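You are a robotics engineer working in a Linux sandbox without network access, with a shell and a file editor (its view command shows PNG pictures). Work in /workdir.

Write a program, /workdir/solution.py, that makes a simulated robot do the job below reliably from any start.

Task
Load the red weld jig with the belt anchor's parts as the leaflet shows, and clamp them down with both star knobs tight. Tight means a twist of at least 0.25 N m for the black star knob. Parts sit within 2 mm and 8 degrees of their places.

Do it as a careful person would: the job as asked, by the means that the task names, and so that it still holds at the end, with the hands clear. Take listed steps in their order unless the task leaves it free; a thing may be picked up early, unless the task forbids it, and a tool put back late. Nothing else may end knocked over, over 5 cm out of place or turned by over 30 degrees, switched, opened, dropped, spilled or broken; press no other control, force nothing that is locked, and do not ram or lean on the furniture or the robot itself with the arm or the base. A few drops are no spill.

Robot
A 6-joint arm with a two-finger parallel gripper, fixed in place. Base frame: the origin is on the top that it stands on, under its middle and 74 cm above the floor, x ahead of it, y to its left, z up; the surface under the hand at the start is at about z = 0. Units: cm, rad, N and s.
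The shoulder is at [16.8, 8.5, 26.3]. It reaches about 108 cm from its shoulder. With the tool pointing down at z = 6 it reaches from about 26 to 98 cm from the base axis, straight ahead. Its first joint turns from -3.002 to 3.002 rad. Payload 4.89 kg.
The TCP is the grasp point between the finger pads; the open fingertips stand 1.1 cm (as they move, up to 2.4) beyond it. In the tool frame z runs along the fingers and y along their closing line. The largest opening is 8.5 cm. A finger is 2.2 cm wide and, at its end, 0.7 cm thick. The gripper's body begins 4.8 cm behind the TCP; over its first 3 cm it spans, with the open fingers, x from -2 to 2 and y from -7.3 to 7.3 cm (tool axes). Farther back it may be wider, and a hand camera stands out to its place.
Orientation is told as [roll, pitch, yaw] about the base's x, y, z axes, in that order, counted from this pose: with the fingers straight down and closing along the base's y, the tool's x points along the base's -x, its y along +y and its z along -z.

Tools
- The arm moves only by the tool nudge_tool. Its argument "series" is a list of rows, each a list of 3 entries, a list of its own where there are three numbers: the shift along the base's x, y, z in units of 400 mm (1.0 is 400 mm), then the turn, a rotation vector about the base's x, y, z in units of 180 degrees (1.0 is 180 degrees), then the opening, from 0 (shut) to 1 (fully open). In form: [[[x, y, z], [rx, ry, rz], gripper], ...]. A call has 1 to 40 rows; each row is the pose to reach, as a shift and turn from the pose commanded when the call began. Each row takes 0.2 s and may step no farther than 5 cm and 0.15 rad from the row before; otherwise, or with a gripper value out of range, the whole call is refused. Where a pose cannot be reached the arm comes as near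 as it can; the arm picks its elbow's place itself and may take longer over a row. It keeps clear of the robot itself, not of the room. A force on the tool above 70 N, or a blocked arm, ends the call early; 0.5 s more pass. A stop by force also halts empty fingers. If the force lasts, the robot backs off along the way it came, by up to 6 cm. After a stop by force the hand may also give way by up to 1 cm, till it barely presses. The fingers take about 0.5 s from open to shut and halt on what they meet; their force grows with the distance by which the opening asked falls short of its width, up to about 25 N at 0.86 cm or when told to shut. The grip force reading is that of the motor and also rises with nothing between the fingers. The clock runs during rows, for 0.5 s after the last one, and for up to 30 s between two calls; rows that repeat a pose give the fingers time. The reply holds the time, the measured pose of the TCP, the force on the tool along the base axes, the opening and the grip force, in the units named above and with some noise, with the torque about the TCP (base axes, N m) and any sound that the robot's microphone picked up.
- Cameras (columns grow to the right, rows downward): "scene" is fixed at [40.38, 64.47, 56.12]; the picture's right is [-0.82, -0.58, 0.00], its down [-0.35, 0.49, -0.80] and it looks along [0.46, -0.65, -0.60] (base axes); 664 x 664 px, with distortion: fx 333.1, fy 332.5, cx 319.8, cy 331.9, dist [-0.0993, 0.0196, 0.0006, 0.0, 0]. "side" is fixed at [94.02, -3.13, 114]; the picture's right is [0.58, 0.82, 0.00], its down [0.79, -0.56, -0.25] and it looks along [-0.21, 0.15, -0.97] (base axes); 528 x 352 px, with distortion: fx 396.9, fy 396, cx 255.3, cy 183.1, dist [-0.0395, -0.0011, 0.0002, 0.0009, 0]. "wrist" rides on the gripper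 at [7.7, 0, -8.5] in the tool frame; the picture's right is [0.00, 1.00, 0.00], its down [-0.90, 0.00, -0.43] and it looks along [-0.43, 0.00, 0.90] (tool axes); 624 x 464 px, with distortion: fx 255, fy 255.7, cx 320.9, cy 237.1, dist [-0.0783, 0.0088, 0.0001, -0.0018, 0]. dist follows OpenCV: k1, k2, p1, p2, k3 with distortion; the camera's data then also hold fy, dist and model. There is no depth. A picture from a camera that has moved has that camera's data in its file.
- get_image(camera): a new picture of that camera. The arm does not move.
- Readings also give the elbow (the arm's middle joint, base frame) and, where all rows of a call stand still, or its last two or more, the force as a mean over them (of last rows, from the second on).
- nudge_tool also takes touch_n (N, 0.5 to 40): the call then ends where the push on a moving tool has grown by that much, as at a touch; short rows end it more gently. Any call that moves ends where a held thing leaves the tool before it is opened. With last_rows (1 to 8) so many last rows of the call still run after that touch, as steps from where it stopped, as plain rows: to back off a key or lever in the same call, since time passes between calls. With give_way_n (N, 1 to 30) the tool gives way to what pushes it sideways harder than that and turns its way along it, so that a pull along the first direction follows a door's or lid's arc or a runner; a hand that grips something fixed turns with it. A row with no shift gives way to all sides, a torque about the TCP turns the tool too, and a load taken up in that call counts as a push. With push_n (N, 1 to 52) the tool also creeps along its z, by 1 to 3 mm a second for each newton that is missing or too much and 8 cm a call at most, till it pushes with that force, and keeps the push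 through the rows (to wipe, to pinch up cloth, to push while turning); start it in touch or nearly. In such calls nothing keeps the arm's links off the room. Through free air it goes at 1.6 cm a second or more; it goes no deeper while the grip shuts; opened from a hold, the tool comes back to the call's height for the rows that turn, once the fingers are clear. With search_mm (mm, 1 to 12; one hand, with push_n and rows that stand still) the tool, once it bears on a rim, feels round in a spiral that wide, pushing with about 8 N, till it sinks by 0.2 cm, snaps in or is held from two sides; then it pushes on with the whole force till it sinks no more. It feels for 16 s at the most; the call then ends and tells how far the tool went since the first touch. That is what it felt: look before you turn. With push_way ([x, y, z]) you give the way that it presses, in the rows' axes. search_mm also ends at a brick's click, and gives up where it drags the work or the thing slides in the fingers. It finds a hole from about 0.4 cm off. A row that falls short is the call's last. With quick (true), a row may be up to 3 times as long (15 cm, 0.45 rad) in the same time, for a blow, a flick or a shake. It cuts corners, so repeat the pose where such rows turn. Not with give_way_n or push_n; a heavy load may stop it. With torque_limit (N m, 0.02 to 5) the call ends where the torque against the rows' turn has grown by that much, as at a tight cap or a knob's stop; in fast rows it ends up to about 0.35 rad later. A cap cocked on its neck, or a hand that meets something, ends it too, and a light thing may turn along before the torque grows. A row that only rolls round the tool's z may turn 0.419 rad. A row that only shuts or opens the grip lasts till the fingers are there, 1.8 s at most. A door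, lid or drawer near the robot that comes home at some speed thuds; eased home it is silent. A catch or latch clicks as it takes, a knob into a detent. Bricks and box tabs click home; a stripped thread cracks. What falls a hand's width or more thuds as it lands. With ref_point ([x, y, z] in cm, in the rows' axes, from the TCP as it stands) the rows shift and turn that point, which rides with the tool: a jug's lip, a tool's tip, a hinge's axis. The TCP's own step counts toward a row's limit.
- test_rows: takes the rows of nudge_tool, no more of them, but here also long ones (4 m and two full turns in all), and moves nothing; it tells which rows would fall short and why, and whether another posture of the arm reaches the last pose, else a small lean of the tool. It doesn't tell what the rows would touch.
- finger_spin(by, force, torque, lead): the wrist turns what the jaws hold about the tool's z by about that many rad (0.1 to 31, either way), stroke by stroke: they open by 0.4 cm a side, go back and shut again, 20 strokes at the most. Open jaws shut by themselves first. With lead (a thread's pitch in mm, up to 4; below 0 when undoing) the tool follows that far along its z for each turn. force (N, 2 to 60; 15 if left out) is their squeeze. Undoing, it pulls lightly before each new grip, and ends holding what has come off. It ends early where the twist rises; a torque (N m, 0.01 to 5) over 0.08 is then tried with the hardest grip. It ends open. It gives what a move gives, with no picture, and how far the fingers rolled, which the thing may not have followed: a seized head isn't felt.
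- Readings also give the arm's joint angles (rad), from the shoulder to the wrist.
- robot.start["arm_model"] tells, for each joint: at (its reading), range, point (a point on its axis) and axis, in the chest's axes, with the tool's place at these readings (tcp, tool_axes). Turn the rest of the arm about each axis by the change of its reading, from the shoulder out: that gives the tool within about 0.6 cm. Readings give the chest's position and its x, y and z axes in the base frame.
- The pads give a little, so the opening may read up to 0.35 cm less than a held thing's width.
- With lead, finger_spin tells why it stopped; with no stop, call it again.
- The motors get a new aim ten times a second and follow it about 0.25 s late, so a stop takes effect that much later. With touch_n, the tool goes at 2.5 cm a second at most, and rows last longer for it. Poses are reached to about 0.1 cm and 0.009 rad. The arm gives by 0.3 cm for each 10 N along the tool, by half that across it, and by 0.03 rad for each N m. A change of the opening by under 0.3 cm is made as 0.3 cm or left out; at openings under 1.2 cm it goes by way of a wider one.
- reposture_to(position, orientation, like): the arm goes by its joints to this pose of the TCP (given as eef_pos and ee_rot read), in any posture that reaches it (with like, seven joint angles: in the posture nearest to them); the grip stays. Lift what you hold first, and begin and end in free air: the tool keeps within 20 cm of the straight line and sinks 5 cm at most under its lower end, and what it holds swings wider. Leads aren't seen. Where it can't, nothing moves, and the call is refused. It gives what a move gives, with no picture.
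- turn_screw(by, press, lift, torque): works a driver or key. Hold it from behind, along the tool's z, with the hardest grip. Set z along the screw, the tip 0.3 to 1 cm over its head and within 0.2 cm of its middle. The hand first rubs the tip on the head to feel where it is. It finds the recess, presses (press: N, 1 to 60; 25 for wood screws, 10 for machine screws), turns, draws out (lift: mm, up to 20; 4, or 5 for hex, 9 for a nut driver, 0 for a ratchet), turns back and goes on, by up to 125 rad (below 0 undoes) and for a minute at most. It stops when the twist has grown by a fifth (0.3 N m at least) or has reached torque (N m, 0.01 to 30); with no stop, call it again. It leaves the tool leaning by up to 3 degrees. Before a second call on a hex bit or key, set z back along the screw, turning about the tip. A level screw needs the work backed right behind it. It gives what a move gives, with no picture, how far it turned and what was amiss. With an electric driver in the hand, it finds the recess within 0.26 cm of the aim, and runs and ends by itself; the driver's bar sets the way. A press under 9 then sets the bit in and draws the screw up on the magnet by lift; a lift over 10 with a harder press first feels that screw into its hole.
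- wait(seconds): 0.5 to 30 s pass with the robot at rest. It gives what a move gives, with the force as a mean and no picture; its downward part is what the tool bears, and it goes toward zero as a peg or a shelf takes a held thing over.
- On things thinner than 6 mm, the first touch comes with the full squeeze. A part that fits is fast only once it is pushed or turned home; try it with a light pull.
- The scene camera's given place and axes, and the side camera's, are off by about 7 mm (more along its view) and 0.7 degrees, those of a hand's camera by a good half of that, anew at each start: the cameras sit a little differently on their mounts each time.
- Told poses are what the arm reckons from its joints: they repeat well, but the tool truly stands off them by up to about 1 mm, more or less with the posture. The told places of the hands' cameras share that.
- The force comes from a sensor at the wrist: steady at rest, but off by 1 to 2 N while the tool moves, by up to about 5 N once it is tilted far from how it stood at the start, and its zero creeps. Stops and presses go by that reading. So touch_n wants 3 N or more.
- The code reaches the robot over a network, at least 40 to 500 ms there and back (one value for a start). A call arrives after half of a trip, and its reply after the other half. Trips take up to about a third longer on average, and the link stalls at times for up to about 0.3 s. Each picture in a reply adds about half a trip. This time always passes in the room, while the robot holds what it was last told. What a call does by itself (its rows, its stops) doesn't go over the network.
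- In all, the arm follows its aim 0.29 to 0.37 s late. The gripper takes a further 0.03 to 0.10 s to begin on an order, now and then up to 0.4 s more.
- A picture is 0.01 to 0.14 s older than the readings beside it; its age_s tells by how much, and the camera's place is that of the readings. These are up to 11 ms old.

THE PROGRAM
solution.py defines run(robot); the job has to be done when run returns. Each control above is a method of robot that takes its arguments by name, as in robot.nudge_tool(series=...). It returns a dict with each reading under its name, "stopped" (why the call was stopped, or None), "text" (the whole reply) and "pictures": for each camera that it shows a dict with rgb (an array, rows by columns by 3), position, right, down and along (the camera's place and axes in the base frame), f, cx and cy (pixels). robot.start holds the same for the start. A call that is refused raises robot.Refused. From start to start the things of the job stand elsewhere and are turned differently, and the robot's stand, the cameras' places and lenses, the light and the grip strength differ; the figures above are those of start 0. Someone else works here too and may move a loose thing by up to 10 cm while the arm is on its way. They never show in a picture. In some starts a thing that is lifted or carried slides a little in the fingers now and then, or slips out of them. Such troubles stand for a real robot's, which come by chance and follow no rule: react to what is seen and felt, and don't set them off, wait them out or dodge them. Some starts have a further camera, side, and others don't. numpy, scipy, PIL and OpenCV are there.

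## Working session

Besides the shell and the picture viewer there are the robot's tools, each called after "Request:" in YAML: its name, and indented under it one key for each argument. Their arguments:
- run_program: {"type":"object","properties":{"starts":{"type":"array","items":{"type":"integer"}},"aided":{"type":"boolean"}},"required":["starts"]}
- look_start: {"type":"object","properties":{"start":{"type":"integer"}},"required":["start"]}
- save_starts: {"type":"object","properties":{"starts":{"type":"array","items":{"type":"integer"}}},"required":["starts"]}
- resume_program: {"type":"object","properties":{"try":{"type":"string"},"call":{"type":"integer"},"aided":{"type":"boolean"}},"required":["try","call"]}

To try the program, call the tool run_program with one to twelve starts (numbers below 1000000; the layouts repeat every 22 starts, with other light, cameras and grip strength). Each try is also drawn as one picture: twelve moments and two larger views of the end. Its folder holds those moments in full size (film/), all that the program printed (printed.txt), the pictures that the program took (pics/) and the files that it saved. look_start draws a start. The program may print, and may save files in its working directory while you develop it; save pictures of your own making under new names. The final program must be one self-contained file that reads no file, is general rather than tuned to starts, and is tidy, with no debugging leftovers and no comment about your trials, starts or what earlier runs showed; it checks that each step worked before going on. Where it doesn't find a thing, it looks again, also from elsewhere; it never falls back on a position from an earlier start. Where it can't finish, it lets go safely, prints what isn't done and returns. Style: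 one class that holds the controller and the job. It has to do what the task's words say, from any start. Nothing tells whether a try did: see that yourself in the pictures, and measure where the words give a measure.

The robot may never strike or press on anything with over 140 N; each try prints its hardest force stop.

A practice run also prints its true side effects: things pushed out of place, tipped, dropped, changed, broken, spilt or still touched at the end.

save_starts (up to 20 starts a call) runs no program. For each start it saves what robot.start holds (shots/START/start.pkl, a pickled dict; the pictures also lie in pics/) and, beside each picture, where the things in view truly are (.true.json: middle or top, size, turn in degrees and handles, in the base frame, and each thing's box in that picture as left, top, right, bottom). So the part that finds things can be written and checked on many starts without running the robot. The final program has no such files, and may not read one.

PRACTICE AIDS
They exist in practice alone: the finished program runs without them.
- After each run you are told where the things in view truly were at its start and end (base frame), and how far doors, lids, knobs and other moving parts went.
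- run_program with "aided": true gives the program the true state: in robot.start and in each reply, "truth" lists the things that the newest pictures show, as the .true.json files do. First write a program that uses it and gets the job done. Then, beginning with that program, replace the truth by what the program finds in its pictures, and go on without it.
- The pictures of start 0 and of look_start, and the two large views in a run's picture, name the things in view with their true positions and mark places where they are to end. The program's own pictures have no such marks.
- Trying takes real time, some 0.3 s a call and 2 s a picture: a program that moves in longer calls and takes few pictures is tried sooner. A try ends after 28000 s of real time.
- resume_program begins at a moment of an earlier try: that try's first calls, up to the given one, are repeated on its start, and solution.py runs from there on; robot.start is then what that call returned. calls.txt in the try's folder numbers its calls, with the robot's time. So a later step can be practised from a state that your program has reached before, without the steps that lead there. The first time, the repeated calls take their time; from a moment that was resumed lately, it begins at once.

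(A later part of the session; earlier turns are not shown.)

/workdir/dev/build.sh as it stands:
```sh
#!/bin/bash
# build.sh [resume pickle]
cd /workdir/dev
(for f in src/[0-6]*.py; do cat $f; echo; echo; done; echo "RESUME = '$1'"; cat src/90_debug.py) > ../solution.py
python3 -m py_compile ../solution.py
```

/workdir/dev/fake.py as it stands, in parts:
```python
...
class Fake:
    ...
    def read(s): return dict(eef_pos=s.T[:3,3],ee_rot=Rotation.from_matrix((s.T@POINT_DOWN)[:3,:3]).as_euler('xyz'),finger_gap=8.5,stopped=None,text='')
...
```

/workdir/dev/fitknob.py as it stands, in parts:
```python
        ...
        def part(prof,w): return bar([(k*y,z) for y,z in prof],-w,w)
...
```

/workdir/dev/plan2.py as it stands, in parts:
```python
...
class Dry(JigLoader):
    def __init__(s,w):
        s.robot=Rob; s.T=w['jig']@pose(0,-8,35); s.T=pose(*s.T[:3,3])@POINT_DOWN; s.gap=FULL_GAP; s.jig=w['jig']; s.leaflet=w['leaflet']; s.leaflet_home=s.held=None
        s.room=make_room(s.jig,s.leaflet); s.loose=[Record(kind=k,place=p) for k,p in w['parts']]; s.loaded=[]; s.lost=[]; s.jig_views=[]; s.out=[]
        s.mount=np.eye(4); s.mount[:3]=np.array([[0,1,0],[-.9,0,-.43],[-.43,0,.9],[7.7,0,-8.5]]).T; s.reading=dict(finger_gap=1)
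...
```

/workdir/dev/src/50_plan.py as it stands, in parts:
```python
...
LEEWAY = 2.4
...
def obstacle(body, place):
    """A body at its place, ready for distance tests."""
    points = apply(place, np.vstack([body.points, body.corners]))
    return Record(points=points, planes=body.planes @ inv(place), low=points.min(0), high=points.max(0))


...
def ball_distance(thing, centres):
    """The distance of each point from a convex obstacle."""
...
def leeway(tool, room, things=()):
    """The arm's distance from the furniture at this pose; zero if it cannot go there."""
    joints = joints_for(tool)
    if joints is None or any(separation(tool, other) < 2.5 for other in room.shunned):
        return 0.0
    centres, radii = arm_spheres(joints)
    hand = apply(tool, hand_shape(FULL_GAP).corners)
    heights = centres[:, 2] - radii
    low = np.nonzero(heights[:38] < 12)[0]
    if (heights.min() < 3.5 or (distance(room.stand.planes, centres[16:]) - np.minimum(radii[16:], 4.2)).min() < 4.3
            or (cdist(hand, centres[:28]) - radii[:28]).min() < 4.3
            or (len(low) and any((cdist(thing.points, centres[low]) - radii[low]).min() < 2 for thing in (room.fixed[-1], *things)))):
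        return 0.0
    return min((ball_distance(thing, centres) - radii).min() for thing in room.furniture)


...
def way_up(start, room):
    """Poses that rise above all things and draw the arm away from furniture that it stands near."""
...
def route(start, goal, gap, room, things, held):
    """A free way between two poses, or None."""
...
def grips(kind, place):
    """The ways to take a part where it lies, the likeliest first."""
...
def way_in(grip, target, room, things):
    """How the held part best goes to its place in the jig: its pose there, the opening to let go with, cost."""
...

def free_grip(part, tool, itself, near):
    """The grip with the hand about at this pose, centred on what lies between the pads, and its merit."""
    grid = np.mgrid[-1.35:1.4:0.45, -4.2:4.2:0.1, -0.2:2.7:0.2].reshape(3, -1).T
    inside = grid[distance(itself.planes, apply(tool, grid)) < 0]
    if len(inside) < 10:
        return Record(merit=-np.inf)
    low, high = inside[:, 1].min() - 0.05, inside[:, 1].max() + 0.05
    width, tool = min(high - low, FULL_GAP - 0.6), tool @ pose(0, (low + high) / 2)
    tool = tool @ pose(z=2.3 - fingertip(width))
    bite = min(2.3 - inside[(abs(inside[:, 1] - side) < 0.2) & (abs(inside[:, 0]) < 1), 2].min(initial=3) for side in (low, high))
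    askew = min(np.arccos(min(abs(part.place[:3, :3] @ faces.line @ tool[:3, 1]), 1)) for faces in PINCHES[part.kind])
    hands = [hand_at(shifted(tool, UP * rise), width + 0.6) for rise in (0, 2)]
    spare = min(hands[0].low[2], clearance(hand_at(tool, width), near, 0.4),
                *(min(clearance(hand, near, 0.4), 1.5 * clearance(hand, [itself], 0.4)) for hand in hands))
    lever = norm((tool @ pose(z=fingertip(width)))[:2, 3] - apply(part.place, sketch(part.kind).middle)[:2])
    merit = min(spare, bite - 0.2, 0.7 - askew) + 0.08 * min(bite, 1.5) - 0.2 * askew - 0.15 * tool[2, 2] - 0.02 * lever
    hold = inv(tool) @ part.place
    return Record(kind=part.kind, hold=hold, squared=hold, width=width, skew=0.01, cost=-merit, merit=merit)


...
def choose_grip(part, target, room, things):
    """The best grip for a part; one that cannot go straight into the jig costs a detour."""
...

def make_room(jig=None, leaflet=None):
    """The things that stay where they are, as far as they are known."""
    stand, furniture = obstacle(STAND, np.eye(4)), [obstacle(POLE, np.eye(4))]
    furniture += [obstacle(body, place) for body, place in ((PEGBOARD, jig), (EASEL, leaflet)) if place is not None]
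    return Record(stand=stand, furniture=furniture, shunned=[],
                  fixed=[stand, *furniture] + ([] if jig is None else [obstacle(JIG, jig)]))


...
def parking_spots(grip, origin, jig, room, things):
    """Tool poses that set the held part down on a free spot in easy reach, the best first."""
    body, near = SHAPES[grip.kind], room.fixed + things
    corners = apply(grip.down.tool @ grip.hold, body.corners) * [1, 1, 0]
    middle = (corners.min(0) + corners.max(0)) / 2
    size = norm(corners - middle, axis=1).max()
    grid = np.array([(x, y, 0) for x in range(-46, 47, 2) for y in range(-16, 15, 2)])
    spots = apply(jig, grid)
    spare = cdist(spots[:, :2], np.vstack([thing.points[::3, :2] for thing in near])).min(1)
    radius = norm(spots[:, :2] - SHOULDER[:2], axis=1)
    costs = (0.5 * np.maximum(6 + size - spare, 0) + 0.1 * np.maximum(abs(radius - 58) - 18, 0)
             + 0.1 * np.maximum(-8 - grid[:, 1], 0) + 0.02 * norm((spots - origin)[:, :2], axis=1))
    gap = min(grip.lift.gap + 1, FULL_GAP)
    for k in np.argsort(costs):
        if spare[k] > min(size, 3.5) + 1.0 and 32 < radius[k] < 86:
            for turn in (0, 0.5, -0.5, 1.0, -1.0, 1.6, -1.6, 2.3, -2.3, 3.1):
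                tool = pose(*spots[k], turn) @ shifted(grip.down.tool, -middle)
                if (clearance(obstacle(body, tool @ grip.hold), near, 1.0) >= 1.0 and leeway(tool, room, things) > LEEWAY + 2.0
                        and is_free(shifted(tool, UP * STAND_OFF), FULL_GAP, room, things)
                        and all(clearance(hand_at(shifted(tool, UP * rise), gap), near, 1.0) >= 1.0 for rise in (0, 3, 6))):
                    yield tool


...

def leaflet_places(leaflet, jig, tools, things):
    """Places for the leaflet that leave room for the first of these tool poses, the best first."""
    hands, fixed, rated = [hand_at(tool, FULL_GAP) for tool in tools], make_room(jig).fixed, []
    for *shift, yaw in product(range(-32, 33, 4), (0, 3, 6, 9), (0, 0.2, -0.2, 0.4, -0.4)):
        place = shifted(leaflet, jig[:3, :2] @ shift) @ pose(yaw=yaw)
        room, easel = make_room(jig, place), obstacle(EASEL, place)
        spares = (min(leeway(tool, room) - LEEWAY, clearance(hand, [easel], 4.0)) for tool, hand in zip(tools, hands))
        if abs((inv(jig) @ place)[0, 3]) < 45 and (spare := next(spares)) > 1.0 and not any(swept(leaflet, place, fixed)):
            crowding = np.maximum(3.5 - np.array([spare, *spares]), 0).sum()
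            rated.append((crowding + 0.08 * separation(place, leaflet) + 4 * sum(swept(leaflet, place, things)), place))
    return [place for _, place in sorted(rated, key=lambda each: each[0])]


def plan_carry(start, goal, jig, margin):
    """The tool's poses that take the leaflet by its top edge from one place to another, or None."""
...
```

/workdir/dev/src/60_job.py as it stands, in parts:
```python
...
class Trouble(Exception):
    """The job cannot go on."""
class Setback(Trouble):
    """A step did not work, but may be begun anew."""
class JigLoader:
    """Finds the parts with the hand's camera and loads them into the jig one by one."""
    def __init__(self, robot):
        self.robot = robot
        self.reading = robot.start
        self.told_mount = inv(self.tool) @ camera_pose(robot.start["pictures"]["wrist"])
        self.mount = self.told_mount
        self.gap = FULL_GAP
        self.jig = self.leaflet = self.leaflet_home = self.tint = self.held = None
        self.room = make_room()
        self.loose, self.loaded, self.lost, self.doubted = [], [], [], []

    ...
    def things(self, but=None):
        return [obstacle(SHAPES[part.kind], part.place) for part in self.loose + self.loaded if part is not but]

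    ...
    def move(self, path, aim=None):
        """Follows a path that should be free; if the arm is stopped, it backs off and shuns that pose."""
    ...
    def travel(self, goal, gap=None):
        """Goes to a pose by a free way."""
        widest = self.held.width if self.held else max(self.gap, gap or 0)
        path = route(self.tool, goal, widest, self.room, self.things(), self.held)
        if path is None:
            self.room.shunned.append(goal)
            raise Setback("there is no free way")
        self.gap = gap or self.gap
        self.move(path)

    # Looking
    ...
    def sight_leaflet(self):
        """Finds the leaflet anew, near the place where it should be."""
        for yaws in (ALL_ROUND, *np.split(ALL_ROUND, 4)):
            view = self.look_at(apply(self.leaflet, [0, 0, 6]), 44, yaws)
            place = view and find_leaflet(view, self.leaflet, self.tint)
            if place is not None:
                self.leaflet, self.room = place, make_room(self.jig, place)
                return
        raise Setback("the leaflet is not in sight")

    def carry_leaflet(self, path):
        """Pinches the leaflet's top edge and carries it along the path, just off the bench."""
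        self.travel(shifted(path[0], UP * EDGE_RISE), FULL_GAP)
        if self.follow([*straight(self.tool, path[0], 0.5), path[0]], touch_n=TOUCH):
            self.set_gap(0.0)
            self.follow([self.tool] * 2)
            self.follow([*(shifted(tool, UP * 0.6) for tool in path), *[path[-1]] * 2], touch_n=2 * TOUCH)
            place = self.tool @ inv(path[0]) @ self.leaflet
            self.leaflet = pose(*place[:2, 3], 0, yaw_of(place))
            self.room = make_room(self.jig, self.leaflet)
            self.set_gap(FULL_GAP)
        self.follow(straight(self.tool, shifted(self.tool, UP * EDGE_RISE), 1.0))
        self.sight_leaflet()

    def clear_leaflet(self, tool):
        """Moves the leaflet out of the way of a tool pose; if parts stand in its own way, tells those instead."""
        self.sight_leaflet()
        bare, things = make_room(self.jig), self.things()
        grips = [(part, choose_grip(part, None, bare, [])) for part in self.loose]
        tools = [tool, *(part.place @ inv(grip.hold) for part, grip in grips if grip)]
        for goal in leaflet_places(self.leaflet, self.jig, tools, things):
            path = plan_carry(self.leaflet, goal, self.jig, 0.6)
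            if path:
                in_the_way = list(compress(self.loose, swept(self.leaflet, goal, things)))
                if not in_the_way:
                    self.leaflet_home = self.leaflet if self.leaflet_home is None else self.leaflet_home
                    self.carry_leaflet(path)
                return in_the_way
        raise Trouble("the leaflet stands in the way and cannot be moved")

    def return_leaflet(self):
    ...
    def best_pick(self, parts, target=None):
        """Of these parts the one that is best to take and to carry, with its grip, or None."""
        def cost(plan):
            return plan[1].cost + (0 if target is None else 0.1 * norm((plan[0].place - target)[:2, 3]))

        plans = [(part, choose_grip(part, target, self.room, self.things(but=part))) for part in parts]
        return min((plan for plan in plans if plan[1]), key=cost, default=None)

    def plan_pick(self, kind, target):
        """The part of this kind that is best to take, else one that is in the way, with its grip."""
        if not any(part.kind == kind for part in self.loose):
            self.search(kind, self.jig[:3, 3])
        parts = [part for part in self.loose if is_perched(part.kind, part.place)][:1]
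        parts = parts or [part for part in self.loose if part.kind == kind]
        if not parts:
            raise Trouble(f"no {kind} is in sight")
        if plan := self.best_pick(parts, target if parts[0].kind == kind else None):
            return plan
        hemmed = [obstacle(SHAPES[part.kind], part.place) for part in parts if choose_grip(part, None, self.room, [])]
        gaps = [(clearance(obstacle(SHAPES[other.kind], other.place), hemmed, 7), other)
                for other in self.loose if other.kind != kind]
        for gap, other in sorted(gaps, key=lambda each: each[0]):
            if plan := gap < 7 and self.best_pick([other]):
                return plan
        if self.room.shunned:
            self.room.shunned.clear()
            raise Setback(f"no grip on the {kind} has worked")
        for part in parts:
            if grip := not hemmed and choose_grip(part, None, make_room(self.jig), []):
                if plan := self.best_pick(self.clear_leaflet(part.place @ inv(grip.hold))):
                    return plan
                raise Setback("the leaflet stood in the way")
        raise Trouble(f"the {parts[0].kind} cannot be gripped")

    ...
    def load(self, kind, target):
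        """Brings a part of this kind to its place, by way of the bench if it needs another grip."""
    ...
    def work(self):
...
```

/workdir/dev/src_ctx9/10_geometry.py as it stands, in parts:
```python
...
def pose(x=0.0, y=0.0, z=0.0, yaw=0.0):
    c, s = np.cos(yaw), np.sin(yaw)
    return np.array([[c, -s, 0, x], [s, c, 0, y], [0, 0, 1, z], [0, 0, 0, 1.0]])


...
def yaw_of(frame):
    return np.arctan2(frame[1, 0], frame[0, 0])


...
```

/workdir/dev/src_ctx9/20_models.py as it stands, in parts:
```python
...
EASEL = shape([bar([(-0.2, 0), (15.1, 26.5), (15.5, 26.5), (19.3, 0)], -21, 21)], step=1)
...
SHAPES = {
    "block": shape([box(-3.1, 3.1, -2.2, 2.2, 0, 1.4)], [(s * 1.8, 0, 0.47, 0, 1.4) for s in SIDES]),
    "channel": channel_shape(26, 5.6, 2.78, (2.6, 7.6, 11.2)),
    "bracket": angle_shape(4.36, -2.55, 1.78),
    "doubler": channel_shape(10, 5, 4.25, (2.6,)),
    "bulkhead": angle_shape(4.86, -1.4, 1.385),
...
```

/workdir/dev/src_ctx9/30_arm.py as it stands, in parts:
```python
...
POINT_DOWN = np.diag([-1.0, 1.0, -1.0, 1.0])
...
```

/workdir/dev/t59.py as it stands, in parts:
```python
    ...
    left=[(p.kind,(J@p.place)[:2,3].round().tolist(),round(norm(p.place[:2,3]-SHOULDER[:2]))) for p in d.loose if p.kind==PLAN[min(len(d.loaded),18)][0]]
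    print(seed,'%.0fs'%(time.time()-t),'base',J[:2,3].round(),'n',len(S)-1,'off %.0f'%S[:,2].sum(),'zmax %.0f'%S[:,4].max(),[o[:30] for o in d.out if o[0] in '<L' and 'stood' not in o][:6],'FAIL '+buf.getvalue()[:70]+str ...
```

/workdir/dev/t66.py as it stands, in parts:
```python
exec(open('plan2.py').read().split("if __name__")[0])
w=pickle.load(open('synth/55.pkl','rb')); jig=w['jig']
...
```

```bash
cd /workdir/dev; cp -r src src_ctx10; python3 - <<'E'
import re
p='src/50_plan.py'; s=open(p).read()
s=s.replace('''    return min((ball_distance(thing, centres) - radii).min() for thing in room.furniture)
''','''    return min((ball_distance(thing, centres) - radii).min() + slack for thing, slack in zip(room.furniture, room.slacks))
''')
s=s.replace('''def make_room(jig=None, leaflet=None):
    """The things that stay where they are, as far as they are known."""
''','''def make_room(jig=None, leaflet=None, slack=0.0):
    """The things that stay where they are, as far as they are known; slack lets the arm come nearer to the leaflet."""
''')
s=s.replace('''    return Record(stand=stand, furniture=furniture, shunned=[],
''','''    return Record(stand=stand, furniture=furniture, slacks=(0, 0, slack), shunned=[],
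''')
s=s.replace('''def free_grip(part, tool, itself, near):''','''def seating_pose(kind, target, room, things):
    """A pose in which the tool could seat a part of this kind, or None."""
    for grip in grips(kind, target):
        if entry := way_in(grip, target, room, things):
            return entry.place @ inv(grip.hold)
    return None


def free_grip(part, tool, itself, near):''')
open(p,'w').write(s)
p='src/60_job.py'; s=open(p).read()
s=s.replace('''        self.room = make_room()
''','''        self.room, self.slack = make_room(), 0.0
''')
s=s.replace('''                self.leaflet, self.room = place, make_room(self.jig, place)
''','''                self.leaflet, self.room = place, make_room(self.jig, place, self.slack)
''')
s=s.replace('''            self.leaflet = pose(*place[:2, 3], 0, yaw_of(place))
            self.room = make_room(self.jig, self.leaflet)
''','''            self.leaflet = pose(*place[:2, 3], 0, yaw_of(place))
            self.room = make_room(self.jig, self.leaflet, self.slack)
''')
s=s.replace('''        """Moves the leaflet out of the way of a tool pose; if parts stand in its own way, tells those instead."""
''','''        """Moves the leaflet out of the way of a tool pose; if parts stand in its own way, tells those instead.

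        Where it cannot be moved, the arm may pass it more closely from now on.
        """
''')
s=s.replace('''        raise Trouble("the leaflet stands in the way and cannot be moved")
''','''        if self.slack >= LEEWAY:
            raise Trouble("the leaflet stands in the way and cannot be moved")
        self.slack += LEEWAY / 2
        self.room = make_room(self.jig, self.leaflet, self.slack)
        return []

    def make_way(self, tool):
        """Deals with the leaflet that rules out this tool pose; gives a part and its grip if that has to go first."""
        if plan := self.best_pick(self.clear_leaflet(tool)):
            return plan
        raise Setback("the leaflet stood in the way")
''')
s=s.replace('''        if plan := self.best_pick(parts, target if parts[0].kind == kind else None):
            return plan
''','''        seated = [obstacle(SHAPES[part.kind], part.place) for part in self.loaded]
        if seating_pose(kind, target, make_room(self.jig, self.leaflet, self.slack), seated) is None:
            return self.make_way(seating_pose(kind, target, make_room(self.jig), seated))
        if plan := self.best_pick(parts, target if parts[0].kind == kind else None):
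            return plan
''')
s=s.replace('''                if plan := self.best_pick(self.clear_leaflet(part.place @ inv(grip.hold))):
                    return plan
                raise Setback("the leaflet stood in the way")
''','''                return self.make_way(part.place @ inv(grip.hold))
''')
open(p,'w').write(s)
p='plan2.py'; s=open(p).read()
s=s.replace("s.T=w['jig']@pose(0,-8,35); s.T=pose(*s.T[:3,3])@POINT_DOWN;","s.T=w['jig']@pose(0,-12,45); s.T=pose(*s.T[:3,3])@POINT_DOWN; s.slack=0.0; s.doubted=[];")
open(p,'w').write(s)
p='t59.py'; s=open(p).read()
s=s.replace("'zmax %.0f'%S[:,4].max(),","'zmax %.0f slack %.1f'%(S[:,4].max(),d.slack),")
open(p,'w').write(s)
E
export OMP_NUM_THREADS=1 OPENBLAS_NUM_THREADS=1
(timeout 560 python3 t59.py '[24,52,136,39,47,51,93,107,120,123,95]' > /tmp/a.txt 2>&1 &); timeout 560 python3 t59.py '[144,1,43,55,5,86,42,57,81,37,108]' > /tmp/b.txt 2>&1; sleep 20; cat /tmp/a.txt /tmp/b.txt | cut -c1-330
```

```text
Still running in the background as job /tmp/bash_jobs.1000/07a22f439c07 (pid 13199).
```

```bash
cat /tmp/a.txt /tmp/b.txt | cut -c1-330
```

```text
24 22s base [55. 31.] n 23 off 0 zmax 12 slack 1.2 [] 
52 30s base [55. 31.] n 24 off 0 zmax 11 slack 1.2 [] 
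136 20s base [55. 31.] n 11 off 0 zmax 12 slack 2.4 [] FAIL Stopped, as the leaflet stands in the way and cannot be moved. Not loa[('tube', [-33.0, 16.0], 89)]
39 14s base [55. 31.] n 22 off 0 zmax 15 slack 1.2 [] 
47 54s base [60. 26.] n 21 off 0 zmax 11 slack 2.4 [] FAIL Stopped, as the leaflet stands in the way and cannot be moved. Not loa[('knob', [35.0, 24.0], 21)]
51 13s base [55. 31.] n 10 off 52 zmax 22 slack 2.4 [] FAIL Stopped, as the leaflet stands in the way and cannot be moved. Not loa[('tube', [-44.0, 24.0], 99)]
93 25s base [55. 31.] n 20 off 0 zmax 12 slack 2.4 [] 
107 21s base [60. 26.] n 21 off 0 zmax 11 slack 2.4 [] FAIL Stopped, as the leaflet stands in the way and cannot be moved. Not loa[('knob', [-34.0, 26.0], 90)]
120 41s base [-60.  20.] n 21 off 0 zmax 12 slack 0.0 ['LEAFLET by [4. 9.] yaw -0.2', '<there is no free way>', '<there is no free way>', '<there is no free way>', '<there is no free way>', '<there is no free way>'] 
123 35s base [-60.  30.] n 19 off 0 zmax 11 slack 0.0 ['LEAFLET by [12.  3.] yaw -0.2', '<there is no free way>', '<there is no free way>', 'LEAFLET by [-12.  -3.] yaw 0.2'] 
95 20s base [-60.  26.] n 21 off 0 zmax 14 slack 0.0 ['<there is no free way>', 'LEAFLET by [0. 6.] yaw 0.4', 'LEAFLET by [-0. -6.] yaw -0.4'] 
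144 35s base [-60.  31.] n 4 off 0 zmax 11 slack 2.4 [] FAIL Stopped, as the leaflet stands in the way and cannot be moved. Not loa[('bracket', [47.0, 16.0], 103)]
1 25s base [-55.  31.] n 22 off 0 zmax 12 slack 2.4 [] 
43 29s base [-60.  31.] n 22 off 0 zmax 11 slack 2.4 [] 
55 49s base [55. 31.] n 40 off 0 zmax 12 slack 0.0 [] FAIL Stopped, as the knob does not go in. Not loaded: knob, knob
[('knob', [27.0, 10.0], 32), ('knob', [-24.0, 8.0], 81)]
5 2s base [ 60. -14.] n 4 off 0 zmax 11 slack 0.0 [] FAIL Stopped, as the bracket cannot be gripped. Not loaded: bracket, double[('bracket', [47.0, 1.0], 17)]
86 18s base [55. 31.] n 20 off 0 zmax 12 slack 0.0 [] FAIL Stopped, as the knob cannot be gripped. Not loaded: knob
[('knob', [36.0, 22.0], 19)]
42 100s base [-45.  26.] n 20 off 0 zmax 14 slack 2.4 [] 
```

```bash
cd /workdir/dev; cat > t67.py <<'E'
exec(open('t56.py').read().split("tot=[]")[0])
import traceback
class V(Rec):
    def persist(s,step,*a):
        def f(*a):
            t=time.time()
            try: return step(*a)
            except Setback as e:
                J=inv(s.jig)
                print(len(s.loaded),'<%s>'%e,[f.name for f in traceback.extract_tb(e.__traceback__)][1:],'tool',(J@s.T)[:3,3],'lee %.1f'%leeway(s.T,s.room),'held',s.held and s.held.kind,'%.0fs'%(time.time()-t),s.out[-1:], 'goal', s.room.shunned and (J@s.room.shunned[-1])[:3,3],flush=True); s.n+=1
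                if s.n>9: raise SystemExit
                raise
        return JigLoader.persist(s,f,*a)
w=pickle.load(open(f'synth/{sys.argv[1]}.pkl','rb')); d=V(w); d.stat=[]; d.n=0; J=inv(w['jig']); print('base',J[:2,3],'leaflet',(J@w['leaflet'])[:2,3],np.degrees(yaw_of(J@w['leaflet'])),'start lee',leeway(d.T,d.room)); d.work()
E
export OMP_NUM_THREADS=1 OPENBLAS_NUM_THREADS=1
(timeout 200 python3 t67.py 57 > /tmp/a.txt 2>&1 &); timeout 100 python3 t67.py 55; timeout 100 python3 t67.py 120; cat /tmp/a.txt
```

```text
base [55.  30.6] leaflet [ 6.7 14.7] 8.699327534392783 start lee 10.476755244022424
5 <the doubler does not go in> ['load'] tool [-25.7  -4.5  14.1] lee 19.4 held None 0s ['doubler r98 c4.0 lean31 w5.0 PARK0.4'] goal []
13 <the nut does not go in> ['load'] tool [35.6 -8.  11.8] lee 11.9 held None 1s ['nut r24 c3.1 lean24 w1.9 PARK0.0'] goal []
15 <the strap does not go in> ['load'] tool [-26.7   7.4  11.8] lee 6.7 held None 1s ['strap r83 c5.0 lean17 w2.2 PARK0.4'] goal []
17 <the knob does not go in> ['load'] tool [-24.2   7.6  12.4] lee 7.9 held None 2s ['knob r97 c2.9 lean17 w3.7 PARK0.0'] goal []
17 <the knob does not go in> ['load'] tool [-24.2   7.6  12.4] lee 7.9 held None 2s ['knob r81 c3.0 lean17 w3.7 PARK0.0'] goal []
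17 <the knob does not go in> ['load'] tool [-24.2   7.6  12.4] lee 7.9 held None 2s ['knob r81 c3.0 lean17 w3.7 PARK0.0'] goal []
17 <the knob does not go in> ['load'] tool [-24.2   7.6  12.4] lee 7.9 held None 2s ['knob r81 c3.0 lean17 w3.7 PARK0.0'] goal []
17 <the knob does not go in> ['load'] tool [-24.2   7.6  12.4] lee 7.9 held None 2s ['knob r81 c3.0 lean17 w3.7 PARK0.0'] goal []
17 <the knob does not go in> ['load'] tool [-24.2   7.6  12.4] lee 7.9 held None 2s ['knob r81 c3.0 lean17 w3.7 PARK0.0'] goal []
17 <the knob does not go in> ['load'] tool [-24.2   7.6  12.4] lee 7.9 held None 2s ['knob r81 c3.0 lean17 w3.7 PARK0.0'] goal []
base [-59.9  20.4] leaflet [-8. 15.] -4.296193650974358 start lee 10.036066538872117
6 <the bulkhead does not go in> ['load'] tool [22.6 12.7 13.6] lee 7.1 held None 1s ['bulkhead r100 c4.0 lean31 w0.2 PARK-0.4'] goal []
7 <the leaflet stood in the way> ['load', 'plan_pick', 'make_way'] tool [ 1.  38.7 31.8] lee 3.7 held None 10s ['LEAFLET by [4. 9.] yaw -0.2'] goal []
7 <there is no free way> ['load', 'pick', 'travel', 'travel'] tool [ 1.  38.7 31.8] lee 3.7 held None 1s ['LEAFLET by [4. 9.] yaw -0.2'] goal [-33.5  32.8  12.9]
7 <there is no free way> ['load', 'pick', 'travel', 'travel'] tool [ 1.  38.7 31.8] lee 3.7 held None 1s ['LEAFLET by [4. 9.] yaw -0.2'] goal [-35.1  29.5  13.7]
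7 <there is no free way> ['load', 'pick', 'travel', 'travel'] tool [ 1.  38.7 31.8] lee 3.7 held None 1s ['LEAFLET by [4. 9.] yaw -0.2'] goal [-33.5  32.8  12.9]
7 <there is no free way> ['load', 'pick', 'travel', 'travel'] tool [ 1.  38.7 31.8] lee 3.7 held None 1s ['LEAFLET by [4. 9.] yaw -0.2'] goal [-35.1  29.5  13.7]
7 <there is no free way> ['load', 'pick', 'travel', 'travel'] tool [ 1.  38.7 31.8] lee 3.7 held None 2s ['LEAFLET by [4. 9.] yaw -0.2'] goal [-35.7  28.5  14.5]
7 <there is no free way> ['load', 'pick', 'travel', 'travel'] tool [ 1.  38.7 31.8] lee 3.7 held None 2s ['LEAFLET by [4. 9.] yaw -0.2'] goal [-35.7  28.5  14.5]
7 <there is no free way> ['load', 'pick', 'travel', 'travel'] tool [ 1.  38.7 31.8] lee 3.7 held None 2s ['LEAFLET by [4. 9.] yaw -0.2'] goal [-32.8  32.3  12.9]
7 <there is no free way> ['load', 'pick', 'travel', 'travel'] tool [ 1.  38.7 31.8] lee 3.7 held None 2s ['LEAFLET by [4. 9.] yaw -0.2'] goal [-32.8  32.3  12.9]
base [-45.   25.6] leaflet [-0.6 20.5] 8.003308336021796 start lee 1.5963161497361638
0 <there is no free way> ['load', 'pick', 'travel', 'travel'] tool [  0. -12.  45.] lee 1.6 held None 17s [] goal [23.2 17.3 14.4]
0 <there is no free way> ['load', 'pick', 'travel', 'travel'] tool [  0. -12.  45.] lee 1.6 held None 17s [] goal [23.2 17.3 14.4]
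0 <there is no free way> ['load', 'pick', 'travel', 'travel'] tool [  0. -12.  45.] lee 1.6 held None 18s [] goal [21.7 17.9 14.5]
```

```bash
cd /workdir/dev; python3 - <<'E'
p='src/50_plan.py'; s=open(p).read()
s=s.replace('''        if spare[k] > min(size, 3.5) + 1.0 and 32 < radius[k] < 86:
''','''        if (spare[k] > min(size, 3.5) + 1.0 and 32 < radius[k] < 86
                and leeway(pose(*spots[k, :2], 2) @ POINT_DOWN, room) > LEEWAY + 2.0):
''')
open(p,'w').write(s)
p='src/60_job.py'; s=open(p).read()
s=s.replace('''        """Goes to a pose by a free way."""
        widest = self.held.width if self.held else max(self.gap, gap or 0)
        path = route(self.tool, goal, widest, self.room, self.things(), self.held)
        if path is None:
            self.room.shunned.append(goal)
            raise Setback("there is no free way")
        self.gap = gap or self.gap
        self.move(path)
''','''        """Goes to a pose by a free way, if need be from higher up."""
        widest = self.held.width if self.held else max(self.gap, gap or 0)
        for lead in ([self.tool], way_up(self.tool, self.room)):
            if path := route(lead[-1], goal, widest, self.room, self.things(), self.held):
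                self.gap = gap or self.gap
                return self.move([*lead[1:], *path])
        self.room.shunned.append(goal)
        raise Setback("there is no free way")
''')
open(p,'w').write(s)
E
cat > t68.py <<'E'
exec(open('plan2.py').read().split("if __name__")[0])
for seed,kind in ((144,'bracket'),(1,None),(43,None)):
    w=pickle.load(open(f'synth/{seed}.pkl','rb')); jig=w['jig']; J=inv(jig); room=make_room(jig,w['leaflet']); bare=make_room(jig)
    print(seed,(J@w['leaflet'])[:2,3],np.degrees(yaw_of(J@w['leaflet'])),'pinch',plan_carry(w['leaflet'],w['leaflet'],jig,0.6) is not None)
    for k,p in w['parts']:
        part=Record(kind=k,place=p)
        if not choose_grip(part,None,room,[]):
            g=choose_grip(part,None,bare,[]); T=p@inv(g.hold); pl=leaflet_places(w['leaflet'],jig,[T],[])
            print('  ',k,(J@p)[:2,3],'z',J[:3,:3]@T[:3,2],'bare',leeway(T,bare),'lf',leeway(T,room),'places',len(pl),'carry',sum(plan_carry(w['leaflet'],q,jig,0.6) is not None for q in pl[:10]))
E
export OMP_NUM_THREADS=1 OPENBLAS_NUM_THREADS=1
(timeout 250 python3 t68.py > /tmp/a.txt 2>&1 &); timeout 100 python3 t67.py 55; timeout 100 python3 t67.py 120;  timeout 100 python3 t67.py 57; cat /tmp/a.txt
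```

```text
base [55.  30.6] leaflet [ 6.7 14.7] 8.699327534392783 start lee 10.476755244022424
5 <the doubler does not go in> ['load'] tool [-25.7  -4.5  14.1] lee 19.4 held None 1s ['doubler r98 c4.0 lean31 w5.0 PARK0.4'] goal []
13 <the nut does not go in> ['load'] tool [35.6 -8.  11.8] lee 11.9 held None 2s ['nut r24 c3.1 lean24 w1.9 PARK0.0'] goal []
15 <the strap does not go in> ['load'] tool [25.4 -3.3 11.8] lee 9.7 held None 2s ['strap r83 c5.0 lean17 w2.2 PARK0.4'] goal []
17 <the knob does not go in> ['load'] tool [-23.6  -2.1  12.4] lee 10.3 held None 1s ['knob r97 c2.9 lean17 w3.7 PARK0.0'] goal []
18 <the knob does not go in> ['load'] tool [23.8 -1.9 12.3] lee 10.1 held None 1s ['knob r32 c2.6 lean9 w3.7 PARK0.0'] goal []
base [-59.9  20.4] leaflet [-8. 15.] -4.296193650974358 start lee 10.036066538872117
6 <the bulkhead does not go in> ['load'] tool [22.6 12.7 13.6] lee 7.1 held None 2s ['bulkhead r100 c4.0 lean31 w0.2 PARK-0.4'] goal []
7 <the leaflet stood in the way> ['load', 'plan_pick', 'make_way'] tool [ 1.  38.7 31.8] lee 3.7 held None 15s ['LEAFLET by [4. 9.] yaw -0.2'] goal []
base [-45.   25.6] leaflet [-0.6 20.5] 8.003308336021796 start lee 1.5963161497361638
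0 <there is no free way> ['load', 'pick', 'travel', 'travel'] tool [  0. -12.  45.] lee 1.6 held None 18s [] goal [23.2 17.3 14.4]
0 <there is no free way> ['load', 'pick', 'travel', 'travel'] tool [  0. -12.  45.] lee 1.6 held None 18s [] goal [23.2 17.3 14.4]
0 <there is no free way> ['load', 'pick', 'travel', 'travel'] tool [  0. -12.  45.] lee 1.6 held None 17s [] goal [21.7 17.9 14.5]
0 <there is no free way> ['load', 'pick', 'travel', 'travel'] tool [  0. -12.  45.] lee 1.6 held None 17s [] goal [24.6 16.7 14.5]
0 <there is no free way> ['load', 'pick', 'travel', 'travel'] tool [  0. -12.  45.] lee 1.6 held None 17s [] goal [23.2 17.3 13.2]
144 [-7.9 15.5] 4.254081977530738 pinch True
   bracket [46.8 15.8] z [ 0.6 -0.3 -0.7] bare 5.590234026684665 lf -5.552823507812237 places 0 carry 0
   nut [42.8 13.3] z [ 0.3 -0.4 -0.9] bare 5.633734357714187 lf -3.6878611932196637 places 2 carry 1
1 [ 8.1 14. ] -7.818943389626175 pinch True
   tube [45.8 27.3] z [ 0.2 -0.2 -1. ] bare 4.685955032940996 lf -3.3319793240528517 places 0 carry 0
43 [-8.2 12.9] -5.452038738752085 pinch True
   bulkhead [44.9 23.2] z [ 0.4 -0.3 -0.9] bare 5.348564920581331 lf -4.100383303955982 places 0 carry 0
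0 <there is no free way> ['load', 'pick', 'travel', 'travel'] tool [  0. -12.  45.] lee 1.6 held None 23s [] goal [23.2 17.3 13.2]
0 <there is no free way> ['load', 'pick', 'travel', 'travel'] tool [  0. -12.  45.] lee 1.6 held None 29s [] goal [23.2 17.3 13.2]
0 <there is no free way> ['load', 'pick', 'travel', 'travel'] tool [  0. -12.  45.] lee 1.6 held None 24s [] goal [23.2 17.3 14.4]
0 <there is no free way> ['load', 'pick', 'travel', 'travel'] tool [  0. -12.  45.] lee 1.6 held None 17s [] goal [23.2 17.3 14.4]
0 <there is no free way> ['load', 'pick', 'travel', 'travel'] tool [  0. -12.  45.] lee 1.6 held None 16s [] goal [23.2 17.3 14.4]
0 <there is no free way> ['load', 'pick', 'travel', 'travel'] tool [  0. -12.  45.] lee 1.6 held None 16s [] goal [20.3 18.5 14.2]
```

```bash
cd /workdir/dev; python3 - <<'E'
p='src/50_plan.py'; s=open(p).read()
s=s.replace("def leaflet_places(leaflet, jig, tools, things):","def leaflet_places(leaflet, jig, tools, things, slack):")
s=s.replace("room, easel = make_room(jig, place), obstacle(EASEL, place)","room, easel = make_room(jig, place, slack), obstacle(EASEL, place)")
s=s.replace("range(-32, 33, 4), (0, 3, 6, 9), (0, 0.2, -0.2, 0.4, -0.4)","range(-32, 33, 4), (0, 3, 6, 9, 12), (0, 0.2, -0.2, 0.4, -0.4)")
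open(p,'w').write(s)
p='src/60_job.py'; s=open(p).read()
s=s.replace("leaflet_places(self.leaflet, self.jig, tools, things):","leaflet_places(self.leaflet, self.jig, tools, things, self.slack):")
s=s.replace('''        for lead in ([self.tool], way_up(self.tool, self.room)):
            if path := route''','''        for higher in (False, True):
            lead = way_up(self.tool, self.room) if higher else [self.tool]
            if path := route''')
open(p,'w').write(s)
E
export OMP_NUM_THREADS=1 OPENBLAS_NUM_THREADS=1
(timeout 500 python3 t56.py 0 > /tmp/a.txt 2>&1; timeout 200 python3 t59.py '[144]' >> /tmp/a.txt 2>&1 ) & (timeout 400 python3 t56.py 1 >/tmp/b.txt; timeout 150 python3 t59.py '[1,43]' >> /tmp/b.txt); wait; cat /tmp/a.txt /tmp/b.txt | cut -c1-260
```

```text
0 38s n 22 len 511 edge 3 off 0 jig 201 zmax 11 dj 0.27 bulges [] ['LEAFLET by [4. 6.] yaw -0.2', '<the leaflet stood in the way>', 'LEAFLET by [-4. -6.] yaw 0.2']
2 12s n 21 len 621 edge 2 off 0 jig 308 zmax 12 dj 0.26 bulges [] []
4 21s n 24 len 704 edge 12 off 0 jig 273 zmax 14 dj 0.31 bulges [] []
6 15s n 23 len 492 edge 0 off 0 jig 166 zmax 11 dj 0.23 bulges [] []
8 20s n 22 len 656 edge 2 off 0 jig 277 zmax 13 dj 0.23 bulges [] []
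10 29s n 22 len 572 edge 3 off 0 jig 217 zmax 11 dj 0.17 bulges [] []
12 16s n 22 len 552 edge 4 off 0 jig 235 zmax 11 dj 0.32 bulges [] []
14 10s n 19 len 499 edge 3 off 0 jig 203 zmax 11 dj 0.28 bulges [] []
16 17s n 21 len 507 edge 7 off 0 jig 193 zmax 11 dj 0.21 bulges [] []
18 13s n 20 len 522 edge 10 off 0 jig 203 zmax 11 dj 0.24 bulges [] []
20 54s n 21 len 627 edge 4 off 0 jig 255 zmax 17 dj 0.22 bulges [] ['<there is no free way>', 'LEAFLET by [8. 3.] yaw -0.4', '<the leaflet stood in the way>', 'LEAFLET by [-8. -3.] yaw 0.4']
[6261.7   50.1    0.  2530.7  237.  4055. ]
144 61s base [-60.  31.] n 21 off 0 zmax 14 slack 2.4 ['LEAFLET by [28.  9.] yaw 0.2', 'LEAFLET by [-28.  -9.] yaw -0.'] 
1 15s n 19 len 537 edge 48 off 0 jig 220 zmax 14 dj 0.17 bulges [('strap', 12, -21)] []
3 12s n 21 len 568 edge 7 off 0 jig 232 zmax 11 dj 0.21 bulges [] []
5 13s n 22 len 650 edge 8 off 0 jig 297 zmax 11 dj 0.23 bulges [] []
7 14s n 21 len 601 edge 6 off 0 jig 279 zmax 12 dj 0.26 bulges [] []
9 11s n 20 len 527 edge 7 off 0 jig 244 zmax 12 dj 0.22 bulges [] []
11 14s n 21 len 616 edge 0 off 0 jig 248 zmax 14 dj 0.22 bulges [] []
13 13s n 20 len 674 edge 0 off 0 jig 182 zmax 36 dj 0.22 bulges [] []
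15 30s n 21 len 518 edge 7 off 2 jig 213 zmax 15 dj 0.21 bulges [] []
17 14s n 21 len 553 edge 8 off 1 jig 248 zmax 12 dj 0.25 bulges [] []
19 28s n 21 len 546 edge 4 off 0 jig 205 zmax 11 dj 0.23 bulges [] ['LEAFLET by [ 4. 12.] yaw -0.4', '<the leaflet stood in the way>', 'LEAFLET by [ -4. -12.] yaw 0.4']
21 9s n 21 len 585 edge 14 off 0 jig 255 zmax 12 dj 0.24 bulges [] []
[6373.6  107.7    3.1 2622.1  228.  3899. ]
1 31s base [-55.  31.] n 22 off 0 zmax 12 slack 2.4 [] 
43 34s base [-60.  31.] n 22 off 0 zmax 11 slack 2.4 [] 
```

```bash
cd /workdir/dev; ./build.sh; wc -l ../solution.py
```

```text
2122 ../solution.py
```

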